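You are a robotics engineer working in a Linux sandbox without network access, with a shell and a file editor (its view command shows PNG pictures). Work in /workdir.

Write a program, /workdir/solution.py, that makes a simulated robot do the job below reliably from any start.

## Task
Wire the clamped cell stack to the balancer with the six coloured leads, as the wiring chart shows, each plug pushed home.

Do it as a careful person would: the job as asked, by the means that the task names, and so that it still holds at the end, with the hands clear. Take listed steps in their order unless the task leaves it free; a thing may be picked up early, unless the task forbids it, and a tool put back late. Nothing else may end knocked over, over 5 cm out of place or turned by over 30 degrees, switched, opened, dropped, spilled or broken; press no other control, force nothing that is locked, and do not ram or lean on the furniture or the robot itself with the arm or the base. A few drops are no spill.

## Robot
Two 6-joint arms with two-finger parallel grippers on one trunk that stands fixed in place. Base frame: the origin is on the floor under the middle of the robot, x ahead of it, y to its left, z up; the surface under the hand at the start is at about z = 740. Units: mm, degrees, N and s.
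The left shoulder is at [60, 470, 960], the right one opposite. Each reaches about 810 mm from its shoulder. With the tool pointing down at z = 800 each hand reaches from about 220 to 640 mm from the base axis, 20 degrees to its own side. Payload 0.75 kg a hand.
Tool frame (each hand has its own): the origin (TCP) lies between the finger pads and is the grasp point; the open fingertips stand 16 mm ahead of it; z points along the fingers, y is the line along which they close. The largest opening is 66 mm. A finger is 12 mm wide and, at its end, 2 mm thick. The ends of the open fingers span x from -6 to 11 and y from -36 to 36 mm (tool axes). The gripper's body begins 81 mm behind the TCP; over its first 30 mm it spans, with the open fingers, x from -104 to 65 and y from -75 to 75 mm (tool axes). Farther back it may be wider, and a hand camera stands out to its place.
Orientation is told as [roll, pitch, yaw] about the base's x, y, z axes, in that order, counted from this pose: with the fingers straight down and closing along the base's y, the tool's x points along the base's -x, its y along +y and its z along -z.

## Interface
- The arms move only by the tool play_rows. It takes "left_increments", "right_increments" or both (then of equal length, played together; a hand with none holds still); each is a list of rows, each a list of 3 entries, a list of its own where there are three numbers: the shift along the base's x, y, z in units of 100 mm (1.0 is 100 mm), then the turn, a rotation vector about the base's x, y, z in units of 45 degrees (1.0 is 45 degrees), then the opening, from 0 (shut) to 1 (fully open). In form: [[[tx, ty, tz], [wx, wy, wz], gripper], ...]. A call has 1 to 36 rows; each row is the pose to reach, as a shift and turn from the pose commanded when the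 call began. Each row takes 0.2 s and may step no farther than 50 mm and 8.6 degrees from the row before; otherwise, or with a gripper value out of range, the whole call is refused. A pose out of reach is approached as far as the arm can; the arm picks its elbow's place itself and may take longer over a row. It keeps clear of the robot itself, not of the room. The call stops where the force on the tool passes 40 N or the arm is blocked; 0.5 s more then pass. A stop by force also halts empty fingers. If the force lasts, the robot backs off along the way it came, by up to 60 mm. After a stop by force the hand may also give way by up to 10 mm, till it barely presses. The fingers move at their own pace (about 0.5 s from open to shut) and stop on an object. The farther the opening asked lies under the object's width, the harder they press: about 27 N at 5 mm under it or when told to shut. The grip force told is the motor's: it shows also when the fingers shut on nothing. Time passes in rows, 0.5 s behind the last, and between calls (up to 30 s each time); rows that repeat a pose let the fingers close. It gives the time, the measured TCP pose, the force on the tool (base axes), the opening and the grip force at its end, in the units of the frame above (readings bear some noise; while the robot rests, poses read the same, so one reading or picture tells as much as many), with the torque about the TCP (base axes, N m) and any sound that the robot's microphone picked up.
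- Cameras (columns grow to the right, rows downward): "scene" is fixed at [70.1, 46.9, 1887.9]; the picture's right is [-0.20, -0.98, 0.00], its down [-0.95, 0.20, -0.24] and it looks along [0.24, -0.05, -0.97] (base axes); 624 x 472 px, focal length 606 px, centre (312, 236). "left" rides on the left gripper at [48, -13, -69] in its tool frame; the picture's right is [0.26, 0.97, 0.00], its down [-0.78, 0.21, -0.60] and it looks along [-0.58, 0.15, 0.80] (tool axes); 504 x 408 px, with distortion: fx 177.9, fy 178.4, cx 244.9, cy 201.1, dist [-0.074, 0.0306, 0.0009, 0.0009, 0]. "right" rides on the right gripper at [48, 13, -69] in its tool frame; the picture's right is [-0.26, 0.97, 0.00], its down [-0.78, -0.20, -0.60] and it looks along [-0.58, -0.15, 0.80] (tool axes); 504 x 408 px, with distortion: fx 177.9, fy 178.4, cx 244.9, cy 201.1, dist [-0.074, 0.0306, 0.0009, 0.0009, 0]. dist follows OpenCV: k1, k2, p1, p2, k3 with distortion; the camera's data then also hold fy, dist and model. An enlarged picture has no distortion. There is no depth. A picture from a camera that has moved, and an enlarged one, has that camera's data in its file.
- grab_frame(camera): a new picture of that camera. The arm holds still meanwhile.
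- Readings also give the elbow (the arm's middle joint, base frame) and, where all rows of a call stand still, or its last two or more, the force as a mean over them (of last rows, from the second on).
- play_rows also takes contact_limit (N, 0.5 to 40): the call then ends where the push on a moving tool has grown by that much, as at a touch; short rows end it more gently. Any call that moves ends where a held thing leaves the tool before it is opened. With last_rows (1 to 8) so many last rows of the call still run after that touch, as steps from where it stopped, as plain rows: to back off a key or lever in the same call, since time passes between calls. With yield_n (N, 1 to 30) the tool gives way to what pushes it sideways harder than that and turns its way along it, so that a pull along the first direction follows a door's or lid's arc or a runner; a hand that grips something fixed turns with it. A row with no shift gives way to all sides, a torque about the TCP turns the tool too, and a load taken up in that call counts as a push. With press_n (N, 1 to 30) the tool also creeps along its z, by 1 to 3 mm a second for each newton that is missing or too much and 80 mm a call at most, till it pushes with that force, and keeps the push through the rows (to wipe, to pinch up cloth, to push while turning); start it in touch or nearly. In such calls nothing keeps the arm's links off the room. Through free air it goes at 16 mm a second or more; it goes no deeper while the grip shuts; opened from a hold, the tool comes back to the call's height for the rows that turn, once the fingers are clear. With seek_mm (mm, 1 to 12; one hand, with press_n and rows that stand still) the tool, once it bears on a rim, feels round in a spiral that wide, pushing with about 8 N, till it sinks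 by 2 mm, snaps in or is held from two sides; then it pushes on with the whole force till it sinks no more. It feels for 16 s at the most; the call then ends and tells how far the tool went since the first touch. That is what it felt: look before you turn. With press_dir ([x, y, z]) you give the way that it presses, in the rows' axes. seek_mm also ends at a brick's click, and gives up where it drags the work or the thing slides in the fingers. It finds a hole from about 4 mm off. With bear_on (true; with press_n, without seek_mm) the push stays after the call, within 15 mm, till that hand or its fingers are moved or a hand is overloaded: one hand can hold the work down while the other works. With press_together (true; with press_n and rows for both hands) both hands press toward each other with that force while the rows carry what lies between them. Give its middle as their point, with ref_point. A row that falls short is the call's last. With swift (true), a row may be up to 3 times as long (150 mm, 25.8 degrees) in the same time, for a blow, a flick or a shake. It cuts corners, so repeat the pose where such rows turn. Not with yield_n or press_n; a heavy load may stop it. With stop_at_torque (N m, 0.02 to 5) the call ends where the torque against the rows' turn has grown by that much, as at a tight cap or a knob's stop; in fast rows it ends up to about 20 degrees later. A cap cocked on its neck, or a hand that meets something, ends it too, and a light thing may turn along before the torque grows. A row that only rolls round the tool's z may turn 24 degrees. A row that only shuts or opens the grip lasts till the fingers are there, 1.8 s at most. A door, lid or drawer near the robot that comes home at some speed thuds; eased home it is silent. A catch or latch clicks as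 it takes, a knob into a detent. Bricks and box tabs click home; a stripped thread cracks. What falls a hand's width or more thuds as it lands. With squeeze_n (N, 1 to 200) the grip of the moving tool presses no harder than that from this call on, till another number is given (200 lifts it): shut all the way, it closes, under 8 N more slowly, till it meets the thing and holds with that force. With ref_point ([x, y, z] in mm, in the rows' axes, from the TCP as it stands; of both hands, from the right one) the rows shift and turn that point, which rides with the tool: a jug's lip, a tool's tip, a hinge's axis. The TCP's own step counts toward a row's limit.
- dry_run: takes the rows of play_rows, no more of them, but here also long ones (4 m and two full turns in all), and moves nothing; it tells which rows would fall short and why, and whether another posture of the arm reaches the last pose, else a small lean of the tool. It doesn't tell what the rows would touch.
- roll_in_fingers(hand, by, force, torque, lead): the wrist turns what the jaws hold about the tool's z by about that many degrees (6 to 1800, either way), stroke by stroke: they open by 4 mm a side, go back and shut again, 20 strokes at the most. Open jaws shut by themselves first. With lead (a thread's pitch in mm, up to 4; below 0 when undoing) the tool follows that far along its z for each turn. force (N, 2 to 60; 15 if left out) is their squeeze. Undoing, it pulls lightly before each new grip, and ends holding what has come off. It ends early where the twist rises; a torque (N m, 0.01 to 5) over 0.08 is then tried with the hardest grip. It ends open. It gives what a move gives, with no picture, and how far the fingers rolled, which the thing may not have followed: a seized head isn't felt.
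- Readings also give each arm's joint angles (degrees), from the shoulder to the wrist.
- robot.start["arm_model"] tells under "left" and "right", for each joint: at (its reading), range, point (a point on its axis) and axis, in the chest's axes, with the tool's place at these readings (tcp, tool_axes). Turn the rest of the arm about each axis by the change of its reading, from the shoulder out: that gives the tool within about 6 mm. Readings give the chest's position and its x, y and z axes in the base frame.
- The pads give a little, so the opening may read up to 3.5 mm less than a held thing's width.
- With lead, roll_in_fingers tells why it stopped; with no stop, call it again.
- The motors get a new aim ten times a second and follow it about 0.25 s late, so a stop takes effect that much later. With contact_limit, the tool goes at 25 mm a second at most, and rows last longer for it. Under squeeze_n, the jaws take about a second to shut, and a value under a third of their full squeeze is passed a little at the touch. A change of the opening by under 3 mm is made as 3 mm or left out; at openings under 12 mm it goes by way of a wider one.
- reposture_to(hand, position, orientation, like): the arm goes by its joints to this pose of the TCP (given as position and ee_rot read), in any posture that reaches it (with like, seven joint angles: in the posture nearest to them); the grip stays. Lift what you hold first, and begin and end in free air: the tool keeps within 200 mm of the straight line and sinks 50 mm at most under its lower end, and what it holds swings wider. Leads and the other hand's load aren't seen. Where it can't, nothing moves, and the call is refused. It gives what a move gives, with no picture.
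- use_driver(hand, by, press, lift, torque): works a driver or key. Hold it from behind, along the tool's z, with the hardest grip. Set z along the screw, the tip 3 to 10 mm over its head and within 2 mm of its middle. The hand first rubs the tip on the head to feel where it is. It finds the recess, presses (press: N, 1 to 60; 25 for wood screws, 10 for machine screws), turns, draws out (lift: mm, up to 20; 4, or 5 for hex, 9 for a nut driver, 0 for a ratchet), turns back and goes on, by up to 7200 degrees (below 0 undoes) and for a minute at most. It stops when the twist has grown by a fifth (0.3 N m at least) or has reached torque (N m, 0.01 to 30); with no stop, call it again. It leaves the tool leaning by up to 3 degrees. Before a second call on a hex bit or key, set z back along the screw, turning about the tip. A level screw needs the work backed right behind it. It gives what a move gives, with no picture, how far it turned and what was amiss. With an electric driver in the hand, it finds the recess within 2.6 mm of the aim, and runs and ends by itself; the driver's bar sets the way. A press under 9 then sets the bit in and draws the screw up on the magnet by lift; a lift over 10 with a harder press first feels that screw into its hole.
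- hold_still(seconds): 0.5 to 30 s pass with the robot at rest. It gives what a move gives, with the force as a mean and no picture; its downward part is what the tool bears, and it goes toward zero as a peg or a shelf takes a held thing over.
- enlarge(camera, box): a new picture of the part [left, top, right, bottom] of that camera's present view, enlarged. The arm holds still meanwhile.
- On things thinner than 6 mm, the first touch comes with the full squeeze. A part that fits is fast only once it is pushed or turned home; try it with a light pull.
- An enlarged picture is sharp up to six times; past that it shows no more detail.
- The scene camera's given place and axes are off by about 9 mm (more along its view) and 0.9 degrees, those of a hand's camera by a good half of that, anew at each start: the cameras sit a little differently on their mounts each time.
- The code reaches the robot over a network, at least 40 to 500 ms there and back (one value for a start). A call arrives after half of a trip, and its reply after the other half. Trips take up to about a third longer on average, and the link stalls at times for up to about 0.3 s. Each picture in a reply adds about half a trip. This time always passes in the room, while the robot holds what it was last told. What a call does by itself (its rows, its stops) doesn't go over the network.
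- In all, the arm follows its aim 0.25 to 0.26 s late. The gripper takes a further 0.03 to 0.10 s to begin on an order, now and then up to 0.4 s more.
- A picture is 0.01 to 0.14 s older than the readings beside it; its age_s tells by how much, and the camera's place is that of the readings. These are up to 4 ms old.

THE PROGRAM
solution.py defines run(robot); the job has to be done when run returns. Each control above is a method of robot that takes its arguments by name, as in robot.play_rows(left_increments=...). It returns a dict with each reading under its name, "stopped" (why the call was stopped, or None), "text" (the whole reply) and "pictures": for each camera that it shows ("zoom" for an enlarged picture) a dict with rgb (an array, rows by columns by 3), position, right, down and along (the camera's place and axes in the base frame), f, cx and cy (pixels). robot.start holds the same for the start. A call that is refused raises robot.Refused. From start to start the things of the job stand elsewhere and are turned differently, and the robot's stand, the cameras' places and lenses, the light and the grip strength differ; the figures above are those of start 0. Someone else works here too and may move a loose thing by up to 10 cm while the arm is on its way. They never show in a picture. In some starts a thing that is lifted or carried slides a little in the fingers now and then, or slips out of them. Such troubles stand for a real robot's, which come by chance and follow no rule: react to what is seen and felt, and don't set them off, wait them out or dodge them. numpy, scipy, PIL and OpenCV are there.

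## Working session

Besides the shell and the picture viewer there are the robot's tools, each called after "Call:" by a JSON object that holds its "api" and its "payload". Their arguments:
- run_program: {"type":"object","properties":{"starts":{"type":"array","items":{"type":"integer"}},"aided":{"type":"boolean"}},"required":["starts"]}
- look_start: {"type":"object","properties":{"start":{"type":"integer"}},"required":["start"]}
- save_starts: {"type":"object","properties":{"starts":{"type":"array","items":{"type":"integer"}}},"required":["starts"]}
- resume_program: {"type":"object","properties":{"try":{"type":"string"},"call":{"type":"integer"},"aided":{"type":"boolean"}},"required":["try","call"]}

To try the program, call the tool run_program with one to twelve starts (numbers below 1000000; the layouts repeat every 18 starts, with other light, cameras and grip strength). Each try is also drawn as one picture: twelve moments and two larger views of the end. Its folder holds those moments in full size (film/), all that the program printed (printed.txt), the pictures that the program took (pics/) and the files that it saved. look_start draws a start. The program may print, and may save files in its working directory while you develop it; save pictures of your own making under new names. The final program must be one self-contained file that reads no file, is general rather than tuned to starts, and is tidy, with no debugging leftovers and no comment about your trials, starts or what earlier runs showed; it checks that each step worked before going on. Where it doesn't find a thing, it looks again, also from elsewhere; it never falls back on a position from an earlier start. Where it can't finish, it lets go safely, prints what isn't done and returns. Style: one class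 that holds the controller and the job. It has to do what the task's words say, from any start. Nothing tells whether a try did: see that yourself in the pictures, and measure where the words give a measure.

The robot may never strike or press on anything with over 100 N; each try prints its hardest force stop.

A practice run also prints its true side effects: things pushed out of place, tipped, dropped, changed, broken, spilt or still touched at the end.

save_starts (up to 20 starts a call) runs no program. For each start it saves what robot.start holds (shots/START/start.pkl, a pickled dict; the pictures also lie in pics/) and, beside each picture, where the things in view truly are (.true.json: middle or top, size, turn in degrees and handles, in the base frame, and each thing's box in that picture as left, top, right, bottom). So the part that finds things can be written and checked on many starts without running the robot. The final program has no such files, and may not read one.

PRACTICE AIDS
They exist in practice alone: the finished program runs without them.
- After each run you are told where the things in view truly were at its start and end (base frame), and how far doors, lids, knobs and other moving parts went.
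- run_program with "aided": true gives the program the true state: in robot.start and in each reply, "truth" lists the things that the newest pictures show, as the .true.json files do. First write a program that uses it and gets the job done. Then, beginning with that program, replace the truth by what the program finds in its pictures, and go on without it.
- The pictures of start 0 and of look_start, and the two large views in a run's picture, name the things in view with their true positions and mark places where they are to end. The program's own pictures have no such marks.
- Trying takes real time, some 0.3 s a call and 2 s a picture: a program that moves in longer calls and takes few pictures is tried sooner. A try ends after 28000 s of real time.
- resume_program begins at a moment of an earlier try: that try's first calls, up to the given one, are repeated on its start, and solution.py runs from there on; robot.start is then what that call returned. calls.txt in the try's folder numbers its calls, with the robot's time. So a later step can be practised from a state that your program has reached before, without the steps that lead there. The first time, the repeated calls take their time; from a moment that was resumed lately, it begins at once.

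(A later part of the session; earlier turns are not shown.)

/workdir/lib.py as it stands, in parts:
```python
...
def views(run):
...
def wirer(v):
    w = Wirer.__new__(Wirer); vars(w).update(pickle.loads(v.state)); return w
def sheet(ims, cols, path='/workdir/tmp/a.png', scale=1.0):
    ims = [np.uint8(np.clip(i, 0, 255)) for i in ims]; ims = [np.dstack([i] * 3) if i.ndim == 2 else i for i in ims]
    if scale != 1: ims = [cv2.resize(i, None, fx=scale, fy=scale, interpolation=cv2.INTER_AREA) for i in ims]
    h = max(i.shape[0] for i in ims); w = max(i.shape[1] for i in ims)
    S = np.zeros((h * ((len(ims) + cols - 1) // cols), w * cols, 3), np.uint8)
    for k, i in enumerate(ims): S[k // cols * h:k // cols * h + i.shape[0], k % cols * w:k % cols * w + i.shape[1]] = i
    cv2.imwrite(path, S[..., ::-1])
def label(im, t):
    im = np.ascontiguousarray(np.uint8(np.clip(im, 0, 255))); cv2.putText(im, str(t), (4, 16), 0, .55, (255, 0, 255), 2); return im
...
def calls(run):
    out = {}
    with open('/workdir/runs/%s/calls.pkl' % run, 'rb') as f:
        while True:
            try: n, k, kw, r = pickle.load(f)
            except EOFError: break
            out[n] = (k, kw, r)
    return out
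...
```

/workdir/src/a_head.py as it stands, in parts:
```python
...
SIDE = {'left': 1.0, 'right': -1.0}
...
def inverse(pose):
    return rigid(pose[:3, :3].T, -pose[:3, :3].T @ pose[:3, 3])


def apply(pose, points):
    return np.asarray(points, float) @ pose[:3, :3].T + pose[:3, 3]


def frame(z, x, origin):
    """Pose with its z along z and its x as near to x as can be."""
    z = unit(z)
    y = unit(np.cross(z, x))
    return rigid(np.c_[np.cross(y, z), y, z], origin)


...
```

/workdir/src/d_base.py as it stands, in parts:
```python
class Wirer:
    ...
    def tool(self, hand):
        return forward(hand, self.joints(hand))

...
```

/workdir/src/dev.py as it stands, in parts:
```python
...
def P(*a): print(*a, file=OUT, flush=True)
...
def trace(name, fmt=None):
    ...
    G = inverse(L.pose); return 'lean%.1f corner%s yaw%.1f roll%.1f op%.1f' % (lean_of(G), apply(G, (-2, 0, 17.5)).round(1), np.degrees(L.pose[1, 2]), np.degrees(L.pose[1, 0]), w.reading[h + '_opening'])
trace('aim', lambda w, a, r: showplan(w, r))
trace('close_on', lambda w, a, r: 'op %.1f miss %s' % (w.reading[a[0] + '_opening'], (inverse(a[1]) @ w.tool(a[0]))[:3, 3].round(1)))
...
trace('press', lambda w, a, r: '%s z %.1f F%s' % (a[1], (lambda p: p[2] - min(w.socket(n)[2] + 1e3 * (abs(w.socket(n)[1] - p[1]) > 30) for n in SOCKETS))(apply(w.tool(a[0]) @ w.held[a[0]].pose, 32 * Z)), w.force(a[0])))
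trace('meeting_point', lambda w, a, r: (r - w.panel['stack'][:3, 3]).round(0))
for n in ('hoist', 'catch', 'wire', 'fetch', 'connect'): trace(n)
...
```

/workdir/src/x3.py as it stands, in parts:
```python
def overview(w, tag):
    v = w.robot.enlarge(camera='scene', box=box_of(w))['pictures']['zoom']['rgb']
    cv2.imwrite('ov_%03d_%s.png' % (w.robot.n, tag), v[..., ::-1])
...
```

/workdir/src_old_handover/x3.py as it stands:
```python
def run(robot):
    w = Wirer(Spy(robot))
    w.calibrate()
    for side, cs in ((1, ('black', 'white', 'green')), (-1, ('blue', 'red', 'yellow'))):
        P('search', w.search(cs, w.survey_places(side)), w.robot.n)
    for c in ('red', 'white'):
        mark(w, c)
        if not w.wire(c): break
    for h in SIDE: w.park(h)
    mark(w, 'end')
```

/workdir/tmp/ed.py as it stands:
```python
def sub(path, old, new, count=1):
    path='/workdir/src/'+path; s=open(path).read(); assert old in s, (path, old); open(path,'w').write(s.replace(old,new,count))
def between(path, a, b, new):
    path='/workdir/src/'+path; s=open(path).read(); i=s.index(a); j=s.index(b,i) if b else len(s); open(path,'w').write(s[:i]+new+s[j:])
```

```bash
cd /workdir; python3 - <<'E'
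exec(open('tmp/ed.py').read())
between('dev.py',"trace('meeting_point'","def overview","""trace('meeting_point', lambda w, a, r: (r[0] - w.panel['stack'][:3, 3]).round(0))
for n in ('hoist', 'catch', 'wire', 'fetch', 'connect', 'change_over', 'stand_by'): trace(n)
_flp = find_loose_plug
def find_loose_plug(view, colour, middle, size):
    r = _flp(view, colour, middle, size)
    P('    [%d] loose' % view.n, None if r is None else '%s tilt %.0f' % ((r[:3, 3] - middle).round(0), np.degrees(np.arccos(-r[2, 2]))))
    return r
""") if 0 else None
s=open('src/dev.py').read(); print(s[s.index("trace('aim'"):])
E
cut -c1-150 runs/025_start3/out.txt
```

```text
trace('aim', lambda w, a, r: showplan(w, r))
trace('close_on', lambda w, a, r: 'op %.1f miss %s' % (w.reading[a[0] + '_opening'], (inverse(a[1]) @ w.tool(a[0]))[:3, 3].round(1)))
trace('approach', lambda w, a, r: 'err %s' % (apply(w.tool(a[0]), a[1]) - a[2]).round(1))
trace('check_hold', lambda w, a, r: showhold(w, a[0]))
trace('sight_socket', lambda w, a, r: '%s tip-m %s' % ((r - w.socket(a[1])).round(1), (w.tip(a[0]) - r).round(1)))
_thread = Wirer.thread
def thread(w, h, s, home):
    r = _thread(w, h, s, home)
    if w.holds(h): P('   thread', s, r, 'az%.0f q%s tip %s tilt %s' % (bearing(home[:3, 0]), w.joints(h).round(0), (w.tip(h) - w.socket(s)).round(1), np.degrees((w.tool(h) @ w.held[h].pose)[:2, 2]).round(1)))
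    if not r and w.holds(h): w.sight_socket(h, s)
    return r
Wirer.thread = thread
trace('press_home', lambda w, a, r: 'z %.1f F%s' % (apply(w.tool(a[0]) @ w.held[a[0]].pose, 16 * Z)[2] - w.table, w.force(a[0])))
trace('press', lambda w, a, r: '%s z %.1f F%s' % (a[1], (lambda p: p[2] - min(w.socket(n)[2] + 1e3 * (abs(w.socket(n)[1] - p[1]) > 30) for n in SOCKETS))(apply(w.tool(a[0]) @ w.held[a[0]].pose, 32 * Z)), w.force(a[0])))
trace('meeting_point', lambda w, a, r: (r - w.panel['stack'][:3, 3]).round(0))
for n in ('hoist', 'catch', 'wire', 'fetch', 'connect'): trace(n)
_fit_plug = fit_plug
def fit_plug(view, colour, guess, spread, reach=1.0, trials=600):
    r = _fit_plug(view, colour, guess, spread, reach, trials)
    if trials > 600 or reach > 1: P('    fit %s reach %s seen %.2f %.2f moved %s turn %s' % (colour, reach, r[1], r[2], (inverse(guess) @ r[0])[:3, 3].round(1), Rotation.from_matrix((inverse(guess) @ r[0])[:3, :3]).as_rotvec(degrees=True).round(0)))
    return r

search True 67
search True 70
MARK blue call 70 t 96.9
[70-72] aim[] -> * c12 right op28 lean44 st0 at [ -57. -354. -117.] az179 lit16
[73-77] approach['right'] -> True err [0.3 0.9 0.7]
[72-78] close_on['right'] -> True op 11.8 miss [-0.   1.3  0.9]
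[79-80] check_hold['right'] -> True lean46.6 corner[-5.6  0.   0.4] yaw0.5 roll-0.9 op11.8
[80-81] hoist['right'] -> True 
[70-81] fetch['blue'] -> right 
[81-81] meeting_point['right'] -> * fmt ValueError('setting an array element with a sequence. The requested array has an inhomogeneous shape after 1 d
[90-94] approach['left'] -> True err [ 0.4  0.  -0. ]
[89-95] close_on['left'] -> True op 11.8 miss [-1.   0.   0.8]
[95-96] check_hold['left'] -> True lean41.9 corner[-10.1  -0.9   0.9] yaw-1.8 roll-0.0 op11.8
[83-96] catch['left'] -> True 
[96-97] check_hold['right'] -> True lean44.3 corner[-5.3  0.1  0.2] yaw-0.1 roll-0.3 op11.8
[98-99] check_hold['left'] -> True lean42.1 corner[-10.2  -0.9   1. ] yaw-1.5 roll-0.1 op11.8
[102-102] check_hold['left'] -> True lean41.0 corner[-9.3 -1.   0.5] yaw-1.4 roll-0.2 op11.8
[101-102] sight_socket['left', 'B3'] -> * [ 0.1 -0.2 -2.1] tip-m [-0.5  0.7 27.7]
[103-108] approach['left'] -> True err [-0.  -0.4  2.9]
[109-109] check_hold['left'] -> True lean40.6 corner[-8.8 -0.9  0.2] yaw-1.1 roll0.6 op11.8
[108-109] sight_socket['left', 'B3'] -> * [ 0.5 -0.1 -1.7] tip-m [-0.  -0.3  2.3]
[109-111] approach['left'] -> True err [0.1 0.4 1.5]
[112-113] press['left'] -> None 12 z -3.1 F[-4.4  1.8 14. ]
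   thread B3 False az180 q[ 60.  38.  77. -58.  53.  92.] tip [ 1.7 -1.6 -3.1] tilt [0.8 0.1]
[114-114] check_hold['left'] -> True lean42.7 corner[-9.6 -0.9  0.9] yaw0.4 roll0.2 op11.8
[113-114] sight_socket['left', 'B3'] -> * [ 0.9 -0.2 -1.9] tip-m [ 1.1 -0.6 -0.8]
[118-118] check_hold['left'] -> True lean40.3 corner[-8.9 -1.2  0.3] yaw-0.7 roll-0.6 op11.8
[117-118] sight_socket['left', 'B3'] -> * [-0.  -0.5 -2.1] tip-m [ 1.6 -3.9 42.7]
[119-124] approach['left'] -> True err [-0.4  0.2  4.7]
[125-125] check_hold['left'] -> True lean41.5 corner[-9.6 -0.9  0.7] yaw-0.4 roll0.1 op11.8
[124-125] sight_socket['left', 'B3'] -> * [ 0.4 -0.2 -1.9] tip-m [-1.  -0.   4.7]
[125-133] approach['left'] -> True err [-0.9  0.2 -0.5]
[134-135] press['left'] -> None 12 z -10.8 F[-4.9  4.1 12.8]
   thread B3 True az180 q[ 60.  38.  79. -60.  50.  95.] tip [  0.5  -1.1 -10.8] tilt [ 1.8 -0.3]
   [136] heard: snap
[135-136] press['left'] -> None 28 z -17.9 F[-6.4  5.4 28.8]
[136-137] press['left'] -> None 1 z -18.0 F[ 4.1 -2.2  6.2]
[135-137] press_home['left'] -> True z 119.7 F[ 4.1 -2.2  6.2]
[99-140] connect['left'] -> True 
[140-141] check_hold['right'] -> True lean44.2 corner[-5.2  0.2  0.3] yaw-0.3 roll-0.1 op11.8
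[144-144] check_hold['right'] -> True lean39.9 corner[-3.8  0.4 -0.8] yaw0.1 roll-0.7 op11.8
[143-144] sight_socket['right', '4'] -> * [ 0.   0.2 -0.6] tip-m [ 3.3 -3.3 27. ]
[145-151] approach['right'] -> True err [-0.4 -0.1  2.6]
[152-152] check_hold['right'] -> True lean40.4 corner[-3.9  0.4 -0.7] yaw-0.2 roll0.7 op11.8
[151-152] sight_socket['right', '4'] -> * [ 0.3  0.2 -0.3] tip-m [-0.6  0.2  2.4]
[152-160] approach['right'] -> True err [ 1.4  0.5 -0.1]
[161-162] press['right'] -> None 12 z -1.1 F[-1.4 -3.4 12.9]
   thread 4 False az-60 q[  31.   45.   80.   56.   66. -118.] tip [ 3.3  1.7 -1.1] tilt [1.3 0.3]
[163-163] check_hold['right'] -> True lean40.8 corner[-4.2  0.4 -0.5] yaw-0.3 roll1.0 op11.8
[162-163] sight_socket['right', '4'] -> * [ 0.5  0.2 -0.4] tip-m [ 2.8  1.4 -0.6]
[167-167] check_hold['right'] -> True lean41.0 corner[-4.3  0.3 -0.6] yaw-0.1 roll-0.9 op11.8
[166-167] sight_socket['right', '4'] -> * [-0.1  0.4 -0.4] tip-m [ 1.9  1.1 39.4]
[168-177] approach['right'] -> True err [0.8 0.3 0. ]
[178-178] check_hold['right'] -> True lean38.6 corner[-3.1  0.6 -1. ] yaw0.1 roll0.1 op11.8
[177-178] sight_socket['right', '4'] -> * [ 0.1  0.2 -0.4] tip-m [ 0.8  0.4 -0.2]
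[178-181] approach['right'] -> True err [ 0.5  0.1 -0.3]
[182-183] press['right'] -> None 12 z -1.3 F[-1.4 -3.  12.7]
   thread 4 False az-60 q[  31.   46.   80.   57.   66. -118.] tip [ 3.3  2.8 -1.3] tilt [ 1.2 -0.6]
[184-184] check_hold['right'] -> True lean41.2 corner[-4.9  0.  -0.3] yaw-0.7 roll0.1 op11.8
[183-184] sight_socket['right', '4'] -> * [ 0.4  0.2 -0.5] tip-m [ 2.9  2.3 -0.2]
[189-189] check_hold['right'] -> True lean41.8 corner[-5.4  0.4 -0.7] yaw-0.3 roll-0.0 op11.8
[188-189] sight_socket['right', '4'] -> * [ 0.6 -1.1 -1.4] tip-m [-1.2  1.  32.3]
[190-193] approach['right'] -> True err [ 0.4 -0.3  5.3]
[194-194] check_hold['right'] -> True lean41.3 corner[-5.1  0.  -0.8] yaw-0.8 roll-0.8 op11.8
[193-194] sight_socket['right', '4'] -> * [ 0.7 -1.5 -0.8] tip-m [0.4 0.1 4.6]
[194-199] approach['right'] -> True err [-0.3  0.3  0.6]
[200-201] press['right'] -> None 12 z -12.4 F[-5.7 -4.  13.7]
   thread 4 True az180 q[ 65.  38.  97. -73.  47. 120.] tip [  1.1  -1.  -12.4] tilt [ 1.5 -0.6]
   [202] heard: snap
[201-202] press['right'] -> None 28 z -18.2 F[-2.7 -3.8 28.8]
[202-203] press['right'] -> None 1 z -18.1 F[3.  4.8 8.6]
[201-203] press_home['right'] -> True z 43.1 F[3.  4.8 8.6]
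[141-206] connect['right'] -> True 
[70-206] wire['blue'] -> True 
MARK red call 207 t 259.4
[207-210] aim[] -> * c11 right op28 lean44 st0 at [ -70. -440. -116.] az175 lit18
[211-216] approach['right'] -> True err [-1.1  0.9 -1. ]
[210-217] close_on['right'] -> True op 11.8 miss [-0.1  0.8  1.6]
[218-219] check_hold['right'] -> True lean43.8 corner[-5.6  0.1  0.5] yaw1.1 roll-0.3 op11.8
[219-221] hoist['right'] -> True 
[207-221] fetch['red'] -> right 
[221-221] meeting_point['right'] -> * fmt ValueError('setting an array element with a sequence. The requested array has an inhomogeneous shape after 1
[228-232] approach['left'] -> True err [ 0.8  0.3 -0.6]
[227-233] close_on['left'] -> True op 11.8 miss [-1.4 -0.   1.1]
[233-234] check_hold['left'] -> True lean41.5 corner[-7.6 -1.   1.7] yaw0.6 roll-0.5 op11.8
[223-234] catch['left'] -> True 
[234-235] check_hold['right'] -> True lean43.3 corner[-5.4  0.2  0.4] yaw-0.0 roll-0.1 op11.8
[236-237] check_hold['left'] -> True lean41.9 corner[-7.7 -1.   1.8] yaw0.6 roll-0.6 op11.8
[240-240] check_hold['left'] -> True lean42.7 corner[-8.9 -0.8  2. ] yaw0.5 roll-0.7 op11.8
[239-240] sight_socket['left', 'B4'] -> * [ 1.8 -1.6 -2.1] tip-m [ 2.3  2.7 33.5]
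[241-248] approach['left'] -> True err [-0.3  0.4 -0.9]
[249-249] check_hold['left'] -> True lean46.8 corner[-8.1 -1.   2.3] yaw0.7 roll-0.8 op11.8
[248-249] sight_socket['left', 'B4'] -> * [ 1.7 -1.6 -1.5] tip-m [-1.4 -2.3 -1.7]
[249-257] approach['left'] -> True err [-0.9 -1.6 -8.3]
[258-259] press['left'] -> None 12 z -9.9 F[-5.5  0.7 12.3]
   thread B4 True az60 q[  36.   41.   70.   47.   71. -102.] tip [ 1.2 -3.3 -9.9] tilt [ 1.  -1.3]
   [260] heard: snap
[259-260] press['left'] -> None 28 z -17.6 F[-1.2  3.9 30.2]
[260-261] press['left'] -> None 1 z -17.3 F[ 6.5 -8.7  6. ]
[259-261] press_home['left'] -> True z 120.4 F[ 6.5 -8.7  6. ]
[237-264] connect['left'] -> True 
[264-265] check_hold['right'] -> True lean43.3 corner[-5.4  0.1  0.5] yaw-0.2 roll-0.1 op11.8
[268-268] check_hold['right'] -> True lean42.6 corner[-5.3  0.1  0.5] yaw-0.1 roll-0.2 op11.8
[267-268] sight_socket['right', '5'] -> * [-0.2  0.6 -0.9] tip-m [ 1.5 -0.9 26.7]
[269-273] approach['right'] -> True err [ 0.3 -0.4  1.2]
[274-274] check_hold['right'] -> True lean42.1 corner[-4.8  0.1  0.2] yaw-0.2 roll-0.6 op11.8
[273-274] sight_socket['right', '5'] -> * [-0.3  0.3 -0.7] tip-m [0.3 0.3 0.7]
[274-276] approach['right'] -> True err [-0.3  0.2  0.5]
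[277-278] press['right'] -> None 12 z -2.0 F[-5.  -5.3 13.2]
   thread 5 False az-45 q[  28.   48.   73.   46.   81. -124.] tip [ 0.2  0.6 -2. ] tilt [0.3 0.7]
[279-279] check_hold['right'] -> True lean45.5 corner[-6.  0.  1.] yaw-0.5 roll-0.4 op11.8
[278-279] sight_socket['right', '5'] -> * [ 0.2  0.5 -0.5] tip-m [-0.5  0.6 -1. ]
[283-283] check_hold['right'] -> True lean42.5 corner[-5.1  0.1  0.4] yaw-0.1 roll-0.5 op11.8
[282-283] sight_socket['right', '5'] -> * [-0.3  0.8 -1.2] tip-m [ 5.3  0.4 39.6]
[284-289] approach['right'] -> True err [ 0.2 -0.1  3.2]
[290-290] check_hold['right'] -> True lean40.8 corner[-4.1  0.2 -0.2] yaw-0.1 roll-1.0 op11.8
[289-290] sight_socket['right', '5'] -> * [ 0.   0.4 -0.5] tip-m [-0.1  0.3  2.1]
[290-293] approach['right'] -> True err [0.1 0.3 0.9]
[294-295] press['right'] -> None 12 z -1.3 F[-2.2 -3.1 13.9]
   thread 5 False az-45 q[  29.   47.   74.   45.   79. -123.] tip [ 2.3  1.6 -1.3] tilt [ 2.7 -1.6]
[296-296] check_hold['right'] -> True lean43.3 corner[-5.5  0.   0.6] yaw-0.4 roll-0.6 op11.8
[295-296] sight_socket['right', '5'] -> * [ 0.3  0.3 -0.4] tip-m [ 2.   1.3 -0.3]
[301-301] check_hold['right'] -> True lean42.4 corner[-4.   0.6 -0.4] yaw-0.1 roll0.2 op11.8
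[300-301] sight_socket['right', '5'] -> * [ 1.  -1.2 -1.1] tip-m [ 1.4  1.4 33.5]
[302-305] approach['right'] -> True err [0.1 0.4 5.4]
[306-306] check_hold['right'] -> True lean42.3 corner[-4.7  0.2 -0.1] yaw-0.5 roll-1.2 op11.8
[305-306] sight_socket['right', '5'] -> * [ 1.2 -1.8 -1. ] tip-m [-0.9  1.3  5.6]
[306-308] approach['right'] -> True err [ 0.1 -0.1  1.1]
[309-310] press['right'] -> None 12 z -11.1 F[-3.  -1.4 11.9]
   thread 5 True az165 q[ 64.  38.  98. -65.  55. 124.] tip [  0.8  -1.7 -11.1] tilt [ 1.5 -0.7]
   [311] heard: snap
[310-311] press['right'] -> None 28 z -18.2 F[-5.7 -6.1 31.4]
[311-312] press['right'] -> None 1 z -17.8 F[3.  2.3 9.6]
[310-312] press_home['right'] -> True z 43.4 F[3.  2.3 9.6]
[265-315] connect['right'] -> True 
[207-315] wire['red'] -> True 
MARK yellow call 316 t 400.7
[316-319] aim[] -> * c11 right op28 lean44 st0 at [-122. -490. -116.] az170 lit18
[320-324] approach['right'] -> True err [ 0.1 -0.   0.1]
[319-325] close_on['right'] -> True op 11.8 miss [-0.1  0.6  0.4]
[326-327] check_hold['right'] -> True lean44.4 corner[-4.   0.1 -0.7] yaw-0.8 roll-0.3 op11.8
[327-329] hoist['right'] -> True 
[316-329] fetch['yellow'] -> right 
[329-329] meeting_point['right'] -> * fmt ValueError('setting an array element with a sequence. The requested array has an inhomogeneous shape after 1
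[336-340] approach['left'] -> True err [ 1.   0.2 -1.4]
[335-341] close_on['left'] -> True op 11.8 miss [-0.3 -0.5  1.4]
[341-342] check_hold['left'] -> True lean43.7 corner[-11.3  -1.2   1.7] yaw0.9 roll-2.1 op11.8
[331-342] catch['left'] -> True 
[342-343] check_hold['right'] -> True lean43.8 corner[-3.6  0.2 -0.8] yaw-0.7 roll-0.7 op11.8
[344-345] check_hold['left'] -> True lean43.7 corner[-11.2  -1.3   1.7] yaw0.7 roll-2.2 op11.8
[348-348] check_hold['left'] -> True lean44.4 corner[-12.7  -1.2   2.2] yaw0.6 roll-2.8 op11.8
[347-348] sight_socket['left', 'B1'] -> * [ 2.  -1.7 -2.1] tip-m [ 1.6  3.  34.4]
[349-355] approach['left'] -> True err [-0.2  0.4  0.1]
[356-356] check_hold['left'] -> True lean46.6 corner[-11.5  -1.1   2.1] yaw0.7 roll-1.6 op11.8
[355-356] sight_socket['left', 'B1'] -> * [ 1.7 -1.4 -1.6] tip-m [-1.1 -1.9 -0.9]
[356-364] approach['left'] -> True err [-0.5 -0.9 -7.2]
[365-366] press['left'] -> None 12 z -11.5 F[-5.3  2.2 12.7]
   thread B1 True az60 q[  24.   43.   67.   43.   82. -111.] tip [  1.6  -2.7 -11.5] tilt [ 0.8 -0.5]
   [367] heard: snap
[366-367] press['left'] -> None 28 z -17.2 F[-2.3  4.2 29.6]
[367-368] press['left'] -> None 1 z -16.9 F[ 7.4 -4.9  6.5]
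[366-368] press_home['left'] -> True z 120.8 F[ 7.4 -4.9  6.5]
[345-371] connect['left'] -> True 
[371-372] check_hold['right'] -> True lean44.1 corner[-3.7  0.1 -0.7] yaw-0.3 roll-0.6 op11.8
[375-375] check_hold['right'] -> True lean41.6 corner[-4.9 -0.1 -1.7] yaw-0.4 roll-0.5 op11.8
[374-375] sight_socket['right', '2'] -> * [0.5 0.4 0. ] tip-m [-0.6 -2.5 27.8]
[376-381] approach['right'] -> True err [-0.1  0.3  3.9]
[382-382] check_hold['right'] -> True lean41.9 corner[-3.8  0.  -1.9] yaw-0.4 roll-1.5 op11.8
[381-382] sight_socket['right', '2'] -> * [0.6 0.2 0.4] tip-m [-0.7  1.7  3.3]
[382-390] approach['right'] -> True err [ 1.1 -0.1 -0.6]
[391-392] press['right'] -> None 12 z -0.4 F[-5.1 -5.2 13.5]
   thread 2 False az-60 q[  24.   49.   71.   51.   74. -117.] tip [ 2.1  0.4 -0.4] tilt [0.2 1. ]
[393-393] check_hold['right'] -> True lean41.5 corner[-3.9 -0.  -1.9] yaw0.2 roll-1.6 op11.8
[392-393] sight_socket['right', '2'] -> * [0.9 0.1 0.3] tip-m [ 1.  -0.1 -0.6]
[397-397] check_hold['right'] -> True lean41.1 corner[-3.3  0.  -2.2] yaw-0.2 roll-2.4 op11.8
[396-397] sight_socket['right', '2'] -> * [ 0.3  0.5 -0. ] tip-m [ 2.8 -0.2 39.6]
[398-407] approach['right'] -> True err [-0.7 -0.1  1.6]
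[408-408] check_hold['right'] -> True lean42.5 corner[-4.4 -0.1 -1.8] yaw-0.3 roll-1.3 op11.8
[407-408] sight_socket['right', '2'] -> * [0.7 0.1 0.3] tip-m [-1.   0.1  1.5]
[408-413] approach['right'] -> True err [0.6 0.  0.7]
[414-415] press['right'] -> None 12 z -0.9 F[-3.5 -3.7 13.2]
   thread 2 False az-60 q[  24.   48.   73.   53.   72. -117.] tip [ 1.3  0.9 -0.9] tilt [-0.4  2.3]
[416-416] check_hold['right'] -> True lean42.4 corner[-4.2 -0.  -1.7] yaw0.0 roll-1.4 op11.8
[415-416] sight_socket['right', '2'] -> * [0.9 0.2 0.3] tip-m [ 0.1  0.8 -1.2]
[420-420] check_hold['right'] -> True lean39.8 corner[-2.5  0.2 -2.3] yaw0.2 roll-1.7 op11.8
[419-420] sight_socket['right', '2'] -> * [1.2 0.2 0.2] tip-m [ 2.1  2.2 38.1]
[421-428] approach['right'] -> True err [-0.   0.2  3.7]
[429-429] check_hold['right'] -> True lean41.4 corner[-2.6  0.1 -2.4] yaw-0.3 roll-2.0 op11.8
[428-429] sight_socket['right', '2'] -> * [ 1.2 -0.3  0.4] tip-m [0.3 1.6 3.3]
[429-434] approach['right'] -> True err [-0.2  0.3  0.1]
[435-436] press['right'] -> None 12 z -11.8 F[-4.3 -3.1  8.7]
   thread 2 True az-90 q[  26.   37.   99.   75.   44. -120.] tip [  0.7   2.  -11.8] tilt [1.2 1.3]
   [437] heard: snap
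[436-437] press['right'] -> None 28 z -17.1 F[-5.7 -3.4 30.9]
[437-438] press['right'] -> None 1 z -16.9 F[2.  2.2 9.3]
[436-438] press_home['right'] -> True z 44.4 F[2.  2.2 9.3]
[372-441] connect['right'] -> True 
[316-441] wire['yellow'] -> True 
MARK black call 442 t 549.9
[442-446] aim[] -> * c49 left op28 lean0 st3 at [-109.  117. -116.] az173 lit7
[447-456] approach['left'] -> True err [ 0.4 -0.3 -2.2]
[446-457] close_on['left'] -> True op 11.8 miss [-1.5 -1.5  2.1]
[458-459] check_hold['left'] -> True lean-0.6 corner[-6.6  1.1  2.3] yaw0.5 roll-0.5 op11.8
[459-460] hoist['left'] -> True 
[442-460] fetch['black'] -> left 
[460-460] meeting_point['left'] -> * fmt ValueError('setting an array element with a sequence. The requested array has an inhomogeneous shape after 1 
[462-479] catch['right'] -> False 
[442-479] wire['black'] -> False 
MARK end call 480 t 621.9
```

```bash
cd /workdir; python3 - <<'E'
exec(open('tmp/ed.py').read())
between('dev.py',"trace('meeting_point'",None,"""trace('meeting_point', lambda w, a, r: (r[0] - w.panel['stack'][:3, 3]).round(0))
for n in ('hoist', 'catch', 'wire', 'fetch', 'connect', 'change_over'): trace(n)
_flp = find_loose_plug
def find_loose_plug(view, colour, middle, size):
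    r = _flp(view, colour, middle, size)
    P('    [%d] loose' % view.n, None if r is None else '%s tilt %.0f' % ((r[:3, 3] - middle).round(0), np.degrees(np.arccos(-r[2, 2]))))
    return r
def overview(w, tag):
    v = w.robot.enlarge(camera='scene', box=box_of(w))['pictures']['zoom']['rgb']
    cv2.imwrite('ov_%03d_%s.png' % (w.robot.n, tag), v[..., ::-1])
def box_of(w):
    p = w.scene
    c = apply(inverse(frame(p['along'], p['right'], p['position'])), w.panel['stack'][:3, 3] + (0, -100, -20))
    u = np.array([p['cx'], p['cy']]) + p['f'] * c[:2] / c[2]; h = np.array([150, 113.])
    return [float(x) for x in np.r_[u - h, u + h]]
""")
s=open('src/x3.py').read(); print(s[:200])
E
tail -n 6 runs/025_start6/out.txt runs/025_start0/out.txt | cut -c1-150; python3 - <<'E'
import sys; sys.path.insert(0,'/workdir')
from lib import *
ims=[]
for run in ('025_start3','025_start6','025_start0'):
    V=[v for v in views(run) if v.tag.startswith('catch')][-7:]
    ims+=[label(v.rgb,v.n) for v in (V[0],V[1],V[-1])]
sheet(ims,3,scale=.9)
E
```

```text
def overview(w, tag):
    v = w.robot.enlarge(camera='scene', box=box_of(w))['pictures']['zoom']['rgb']
    cv2.imwrite('ov_%03d_%s.png' % (w.robot.n, tag), v[..., ::-1])
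def box_of(w):
    p = w.robo
==> runs/025_start6/out.txt <==
[83-84] hoist['right'] -> True 
[72-84] fetch['blue'] -> right 
[84-84] meeting_point['right'] -> * fmt ValueError('setting an array element with a sequence. The requested array has an inhomogeneous shape after 1 d
[86-107] catch['left'] -> False 
[72-107] wire['blue'] -> False 
MARK end call 108 t 205.9

==> runs/025_start0/out.txt <==
[84-96] catch['left'] -> True 
[96-97] check_hold['right'] -> True lean0.1 corner[-6.2  0.2 -3.9] yaw0.0 roll-0.6 op12.0
[98-98] meeting_point['left'] -> * fmt ValueError('setting an array element with a sequence. The requested array has an inhomogeneous shape after 1 di
[102-107] catch['right'] -> False 
[70-107] wire['blue'] -> False 
MARK end call 108 t 160.5
```

View /workdir/tmp/a.png

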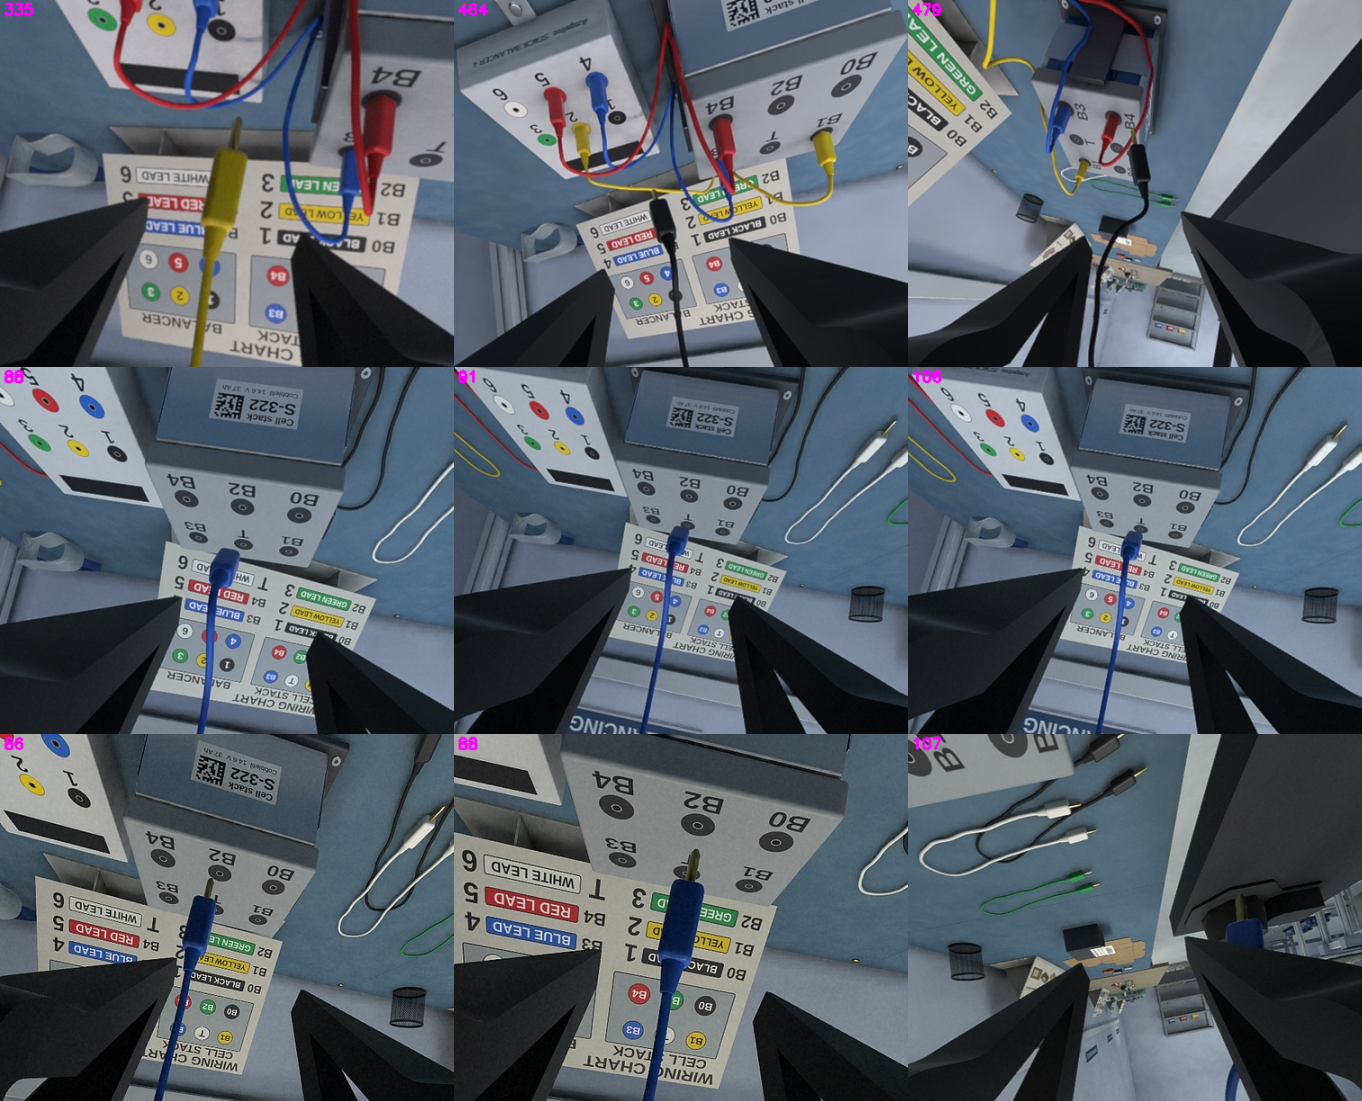

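```bash
cd /workdir; ls runs/025_start0/film; python3 - <<'E'
import sys; sys.path.insert(0,'/workdir')
from lib import *
C=calls('025_start0'); V=views('025_start0'); w=wirer(V[-1])
for n in range(97,108):
    k,kw,r=C[n]; w.reading=r
    print(n,k[:5],r['time_s'],[(w.tool(h)[:3,3].round(0).tolist(),w.tool(h)[:3,2].round(1).tolist(),r[h+'_opening']) for h in SIDE] if k!='enlarge' else '',[(t['centre'],t['tilt']) for t in r.get('truth') or [] if t['name']=='blue plug'])
f=sorted(glob.glob('/workdir/runs/025_start0/film/*'))
sheet([cv2.imread(p)[...,::-1] for p in f[-5:]]+[V[-2].rgb],3,scale=.75)
E
```

```text
00_0s.png
01_11s.png
02_21s.png
03_39s.png
04_55s.png
05_68s.png
06_81s.png
07_98s.png
08_110s.png
09_132s.png
10_151s.png
11_161s.pngTraceback (most recent call last):
  File "<stdin>", line 6, in <module>
KeyError: 'time_s'
```

View /workdir/tmp/a.png

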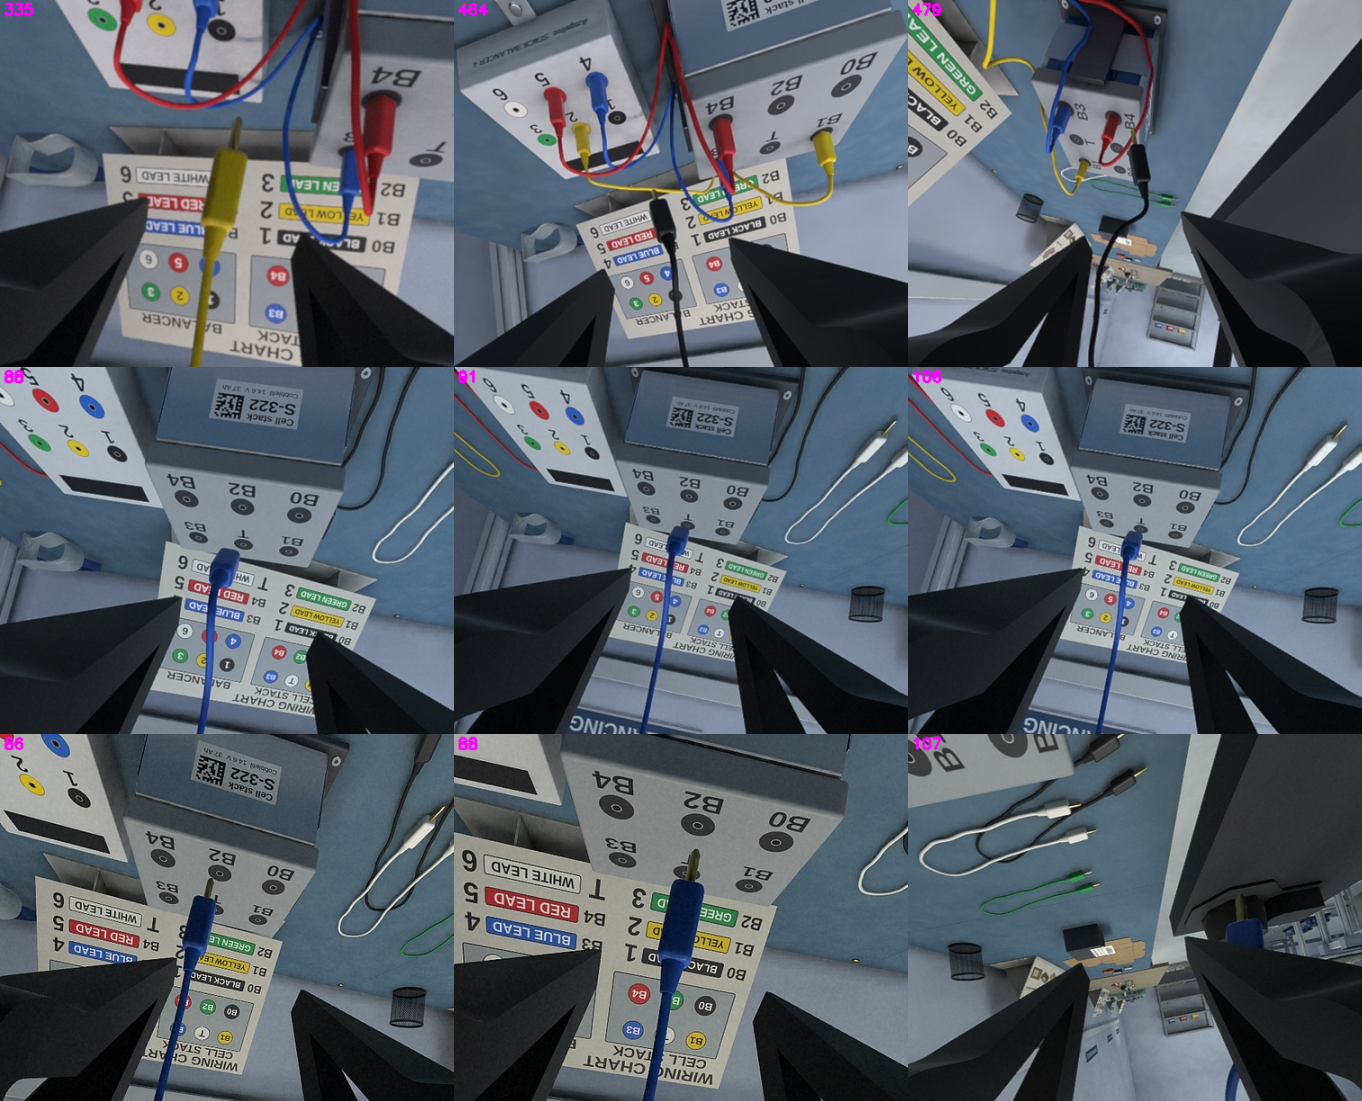

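```bash
cd /workdir && ls && wc -l src/*.py dev.py x3.py lib.py && cat src/a_head.py src/d_base.py
```

```text
__pycache__
cal0.py
devlib.py
e1.py
e10.py
e11.py
e2.py
e3.py
e4.py
e5.py
e6.py
e7.py
e8.py
e9.py
lib.py
m1.py
m10.py
m11.py
m12.py
m13.py
m14.py
m15.py
m16.py
m17.py
m18.py
m19.py
m2.py
m3.py
m4.py
m5.py
m6.py
m7.py
m8.py
m9.py
mk.sh
mk2.sh
mode.py
pics
runs
sheet.py
shots
show.py
solution.py
src
src_old_handover
start0
tipl.py
tmp
vis0.py
  225 src/a_head.py
  128 src/b_disc.py
  181 src/c_plug.py
  343 src/d_base.py
   88 src/dev.py
   54 src/e_find.py
  228 src/f_take.py
   79 src/g_insert.py
   71 src/h_job.py
   12 src/x1.py
   14 src/x2.py
   19 src/x3.py
   33 src/x4.py
   15 src/x5.py
   51 lib.py
 1541 totalwc: dev.py: No such file or directory
wc: x3.py: No such file or directory
```

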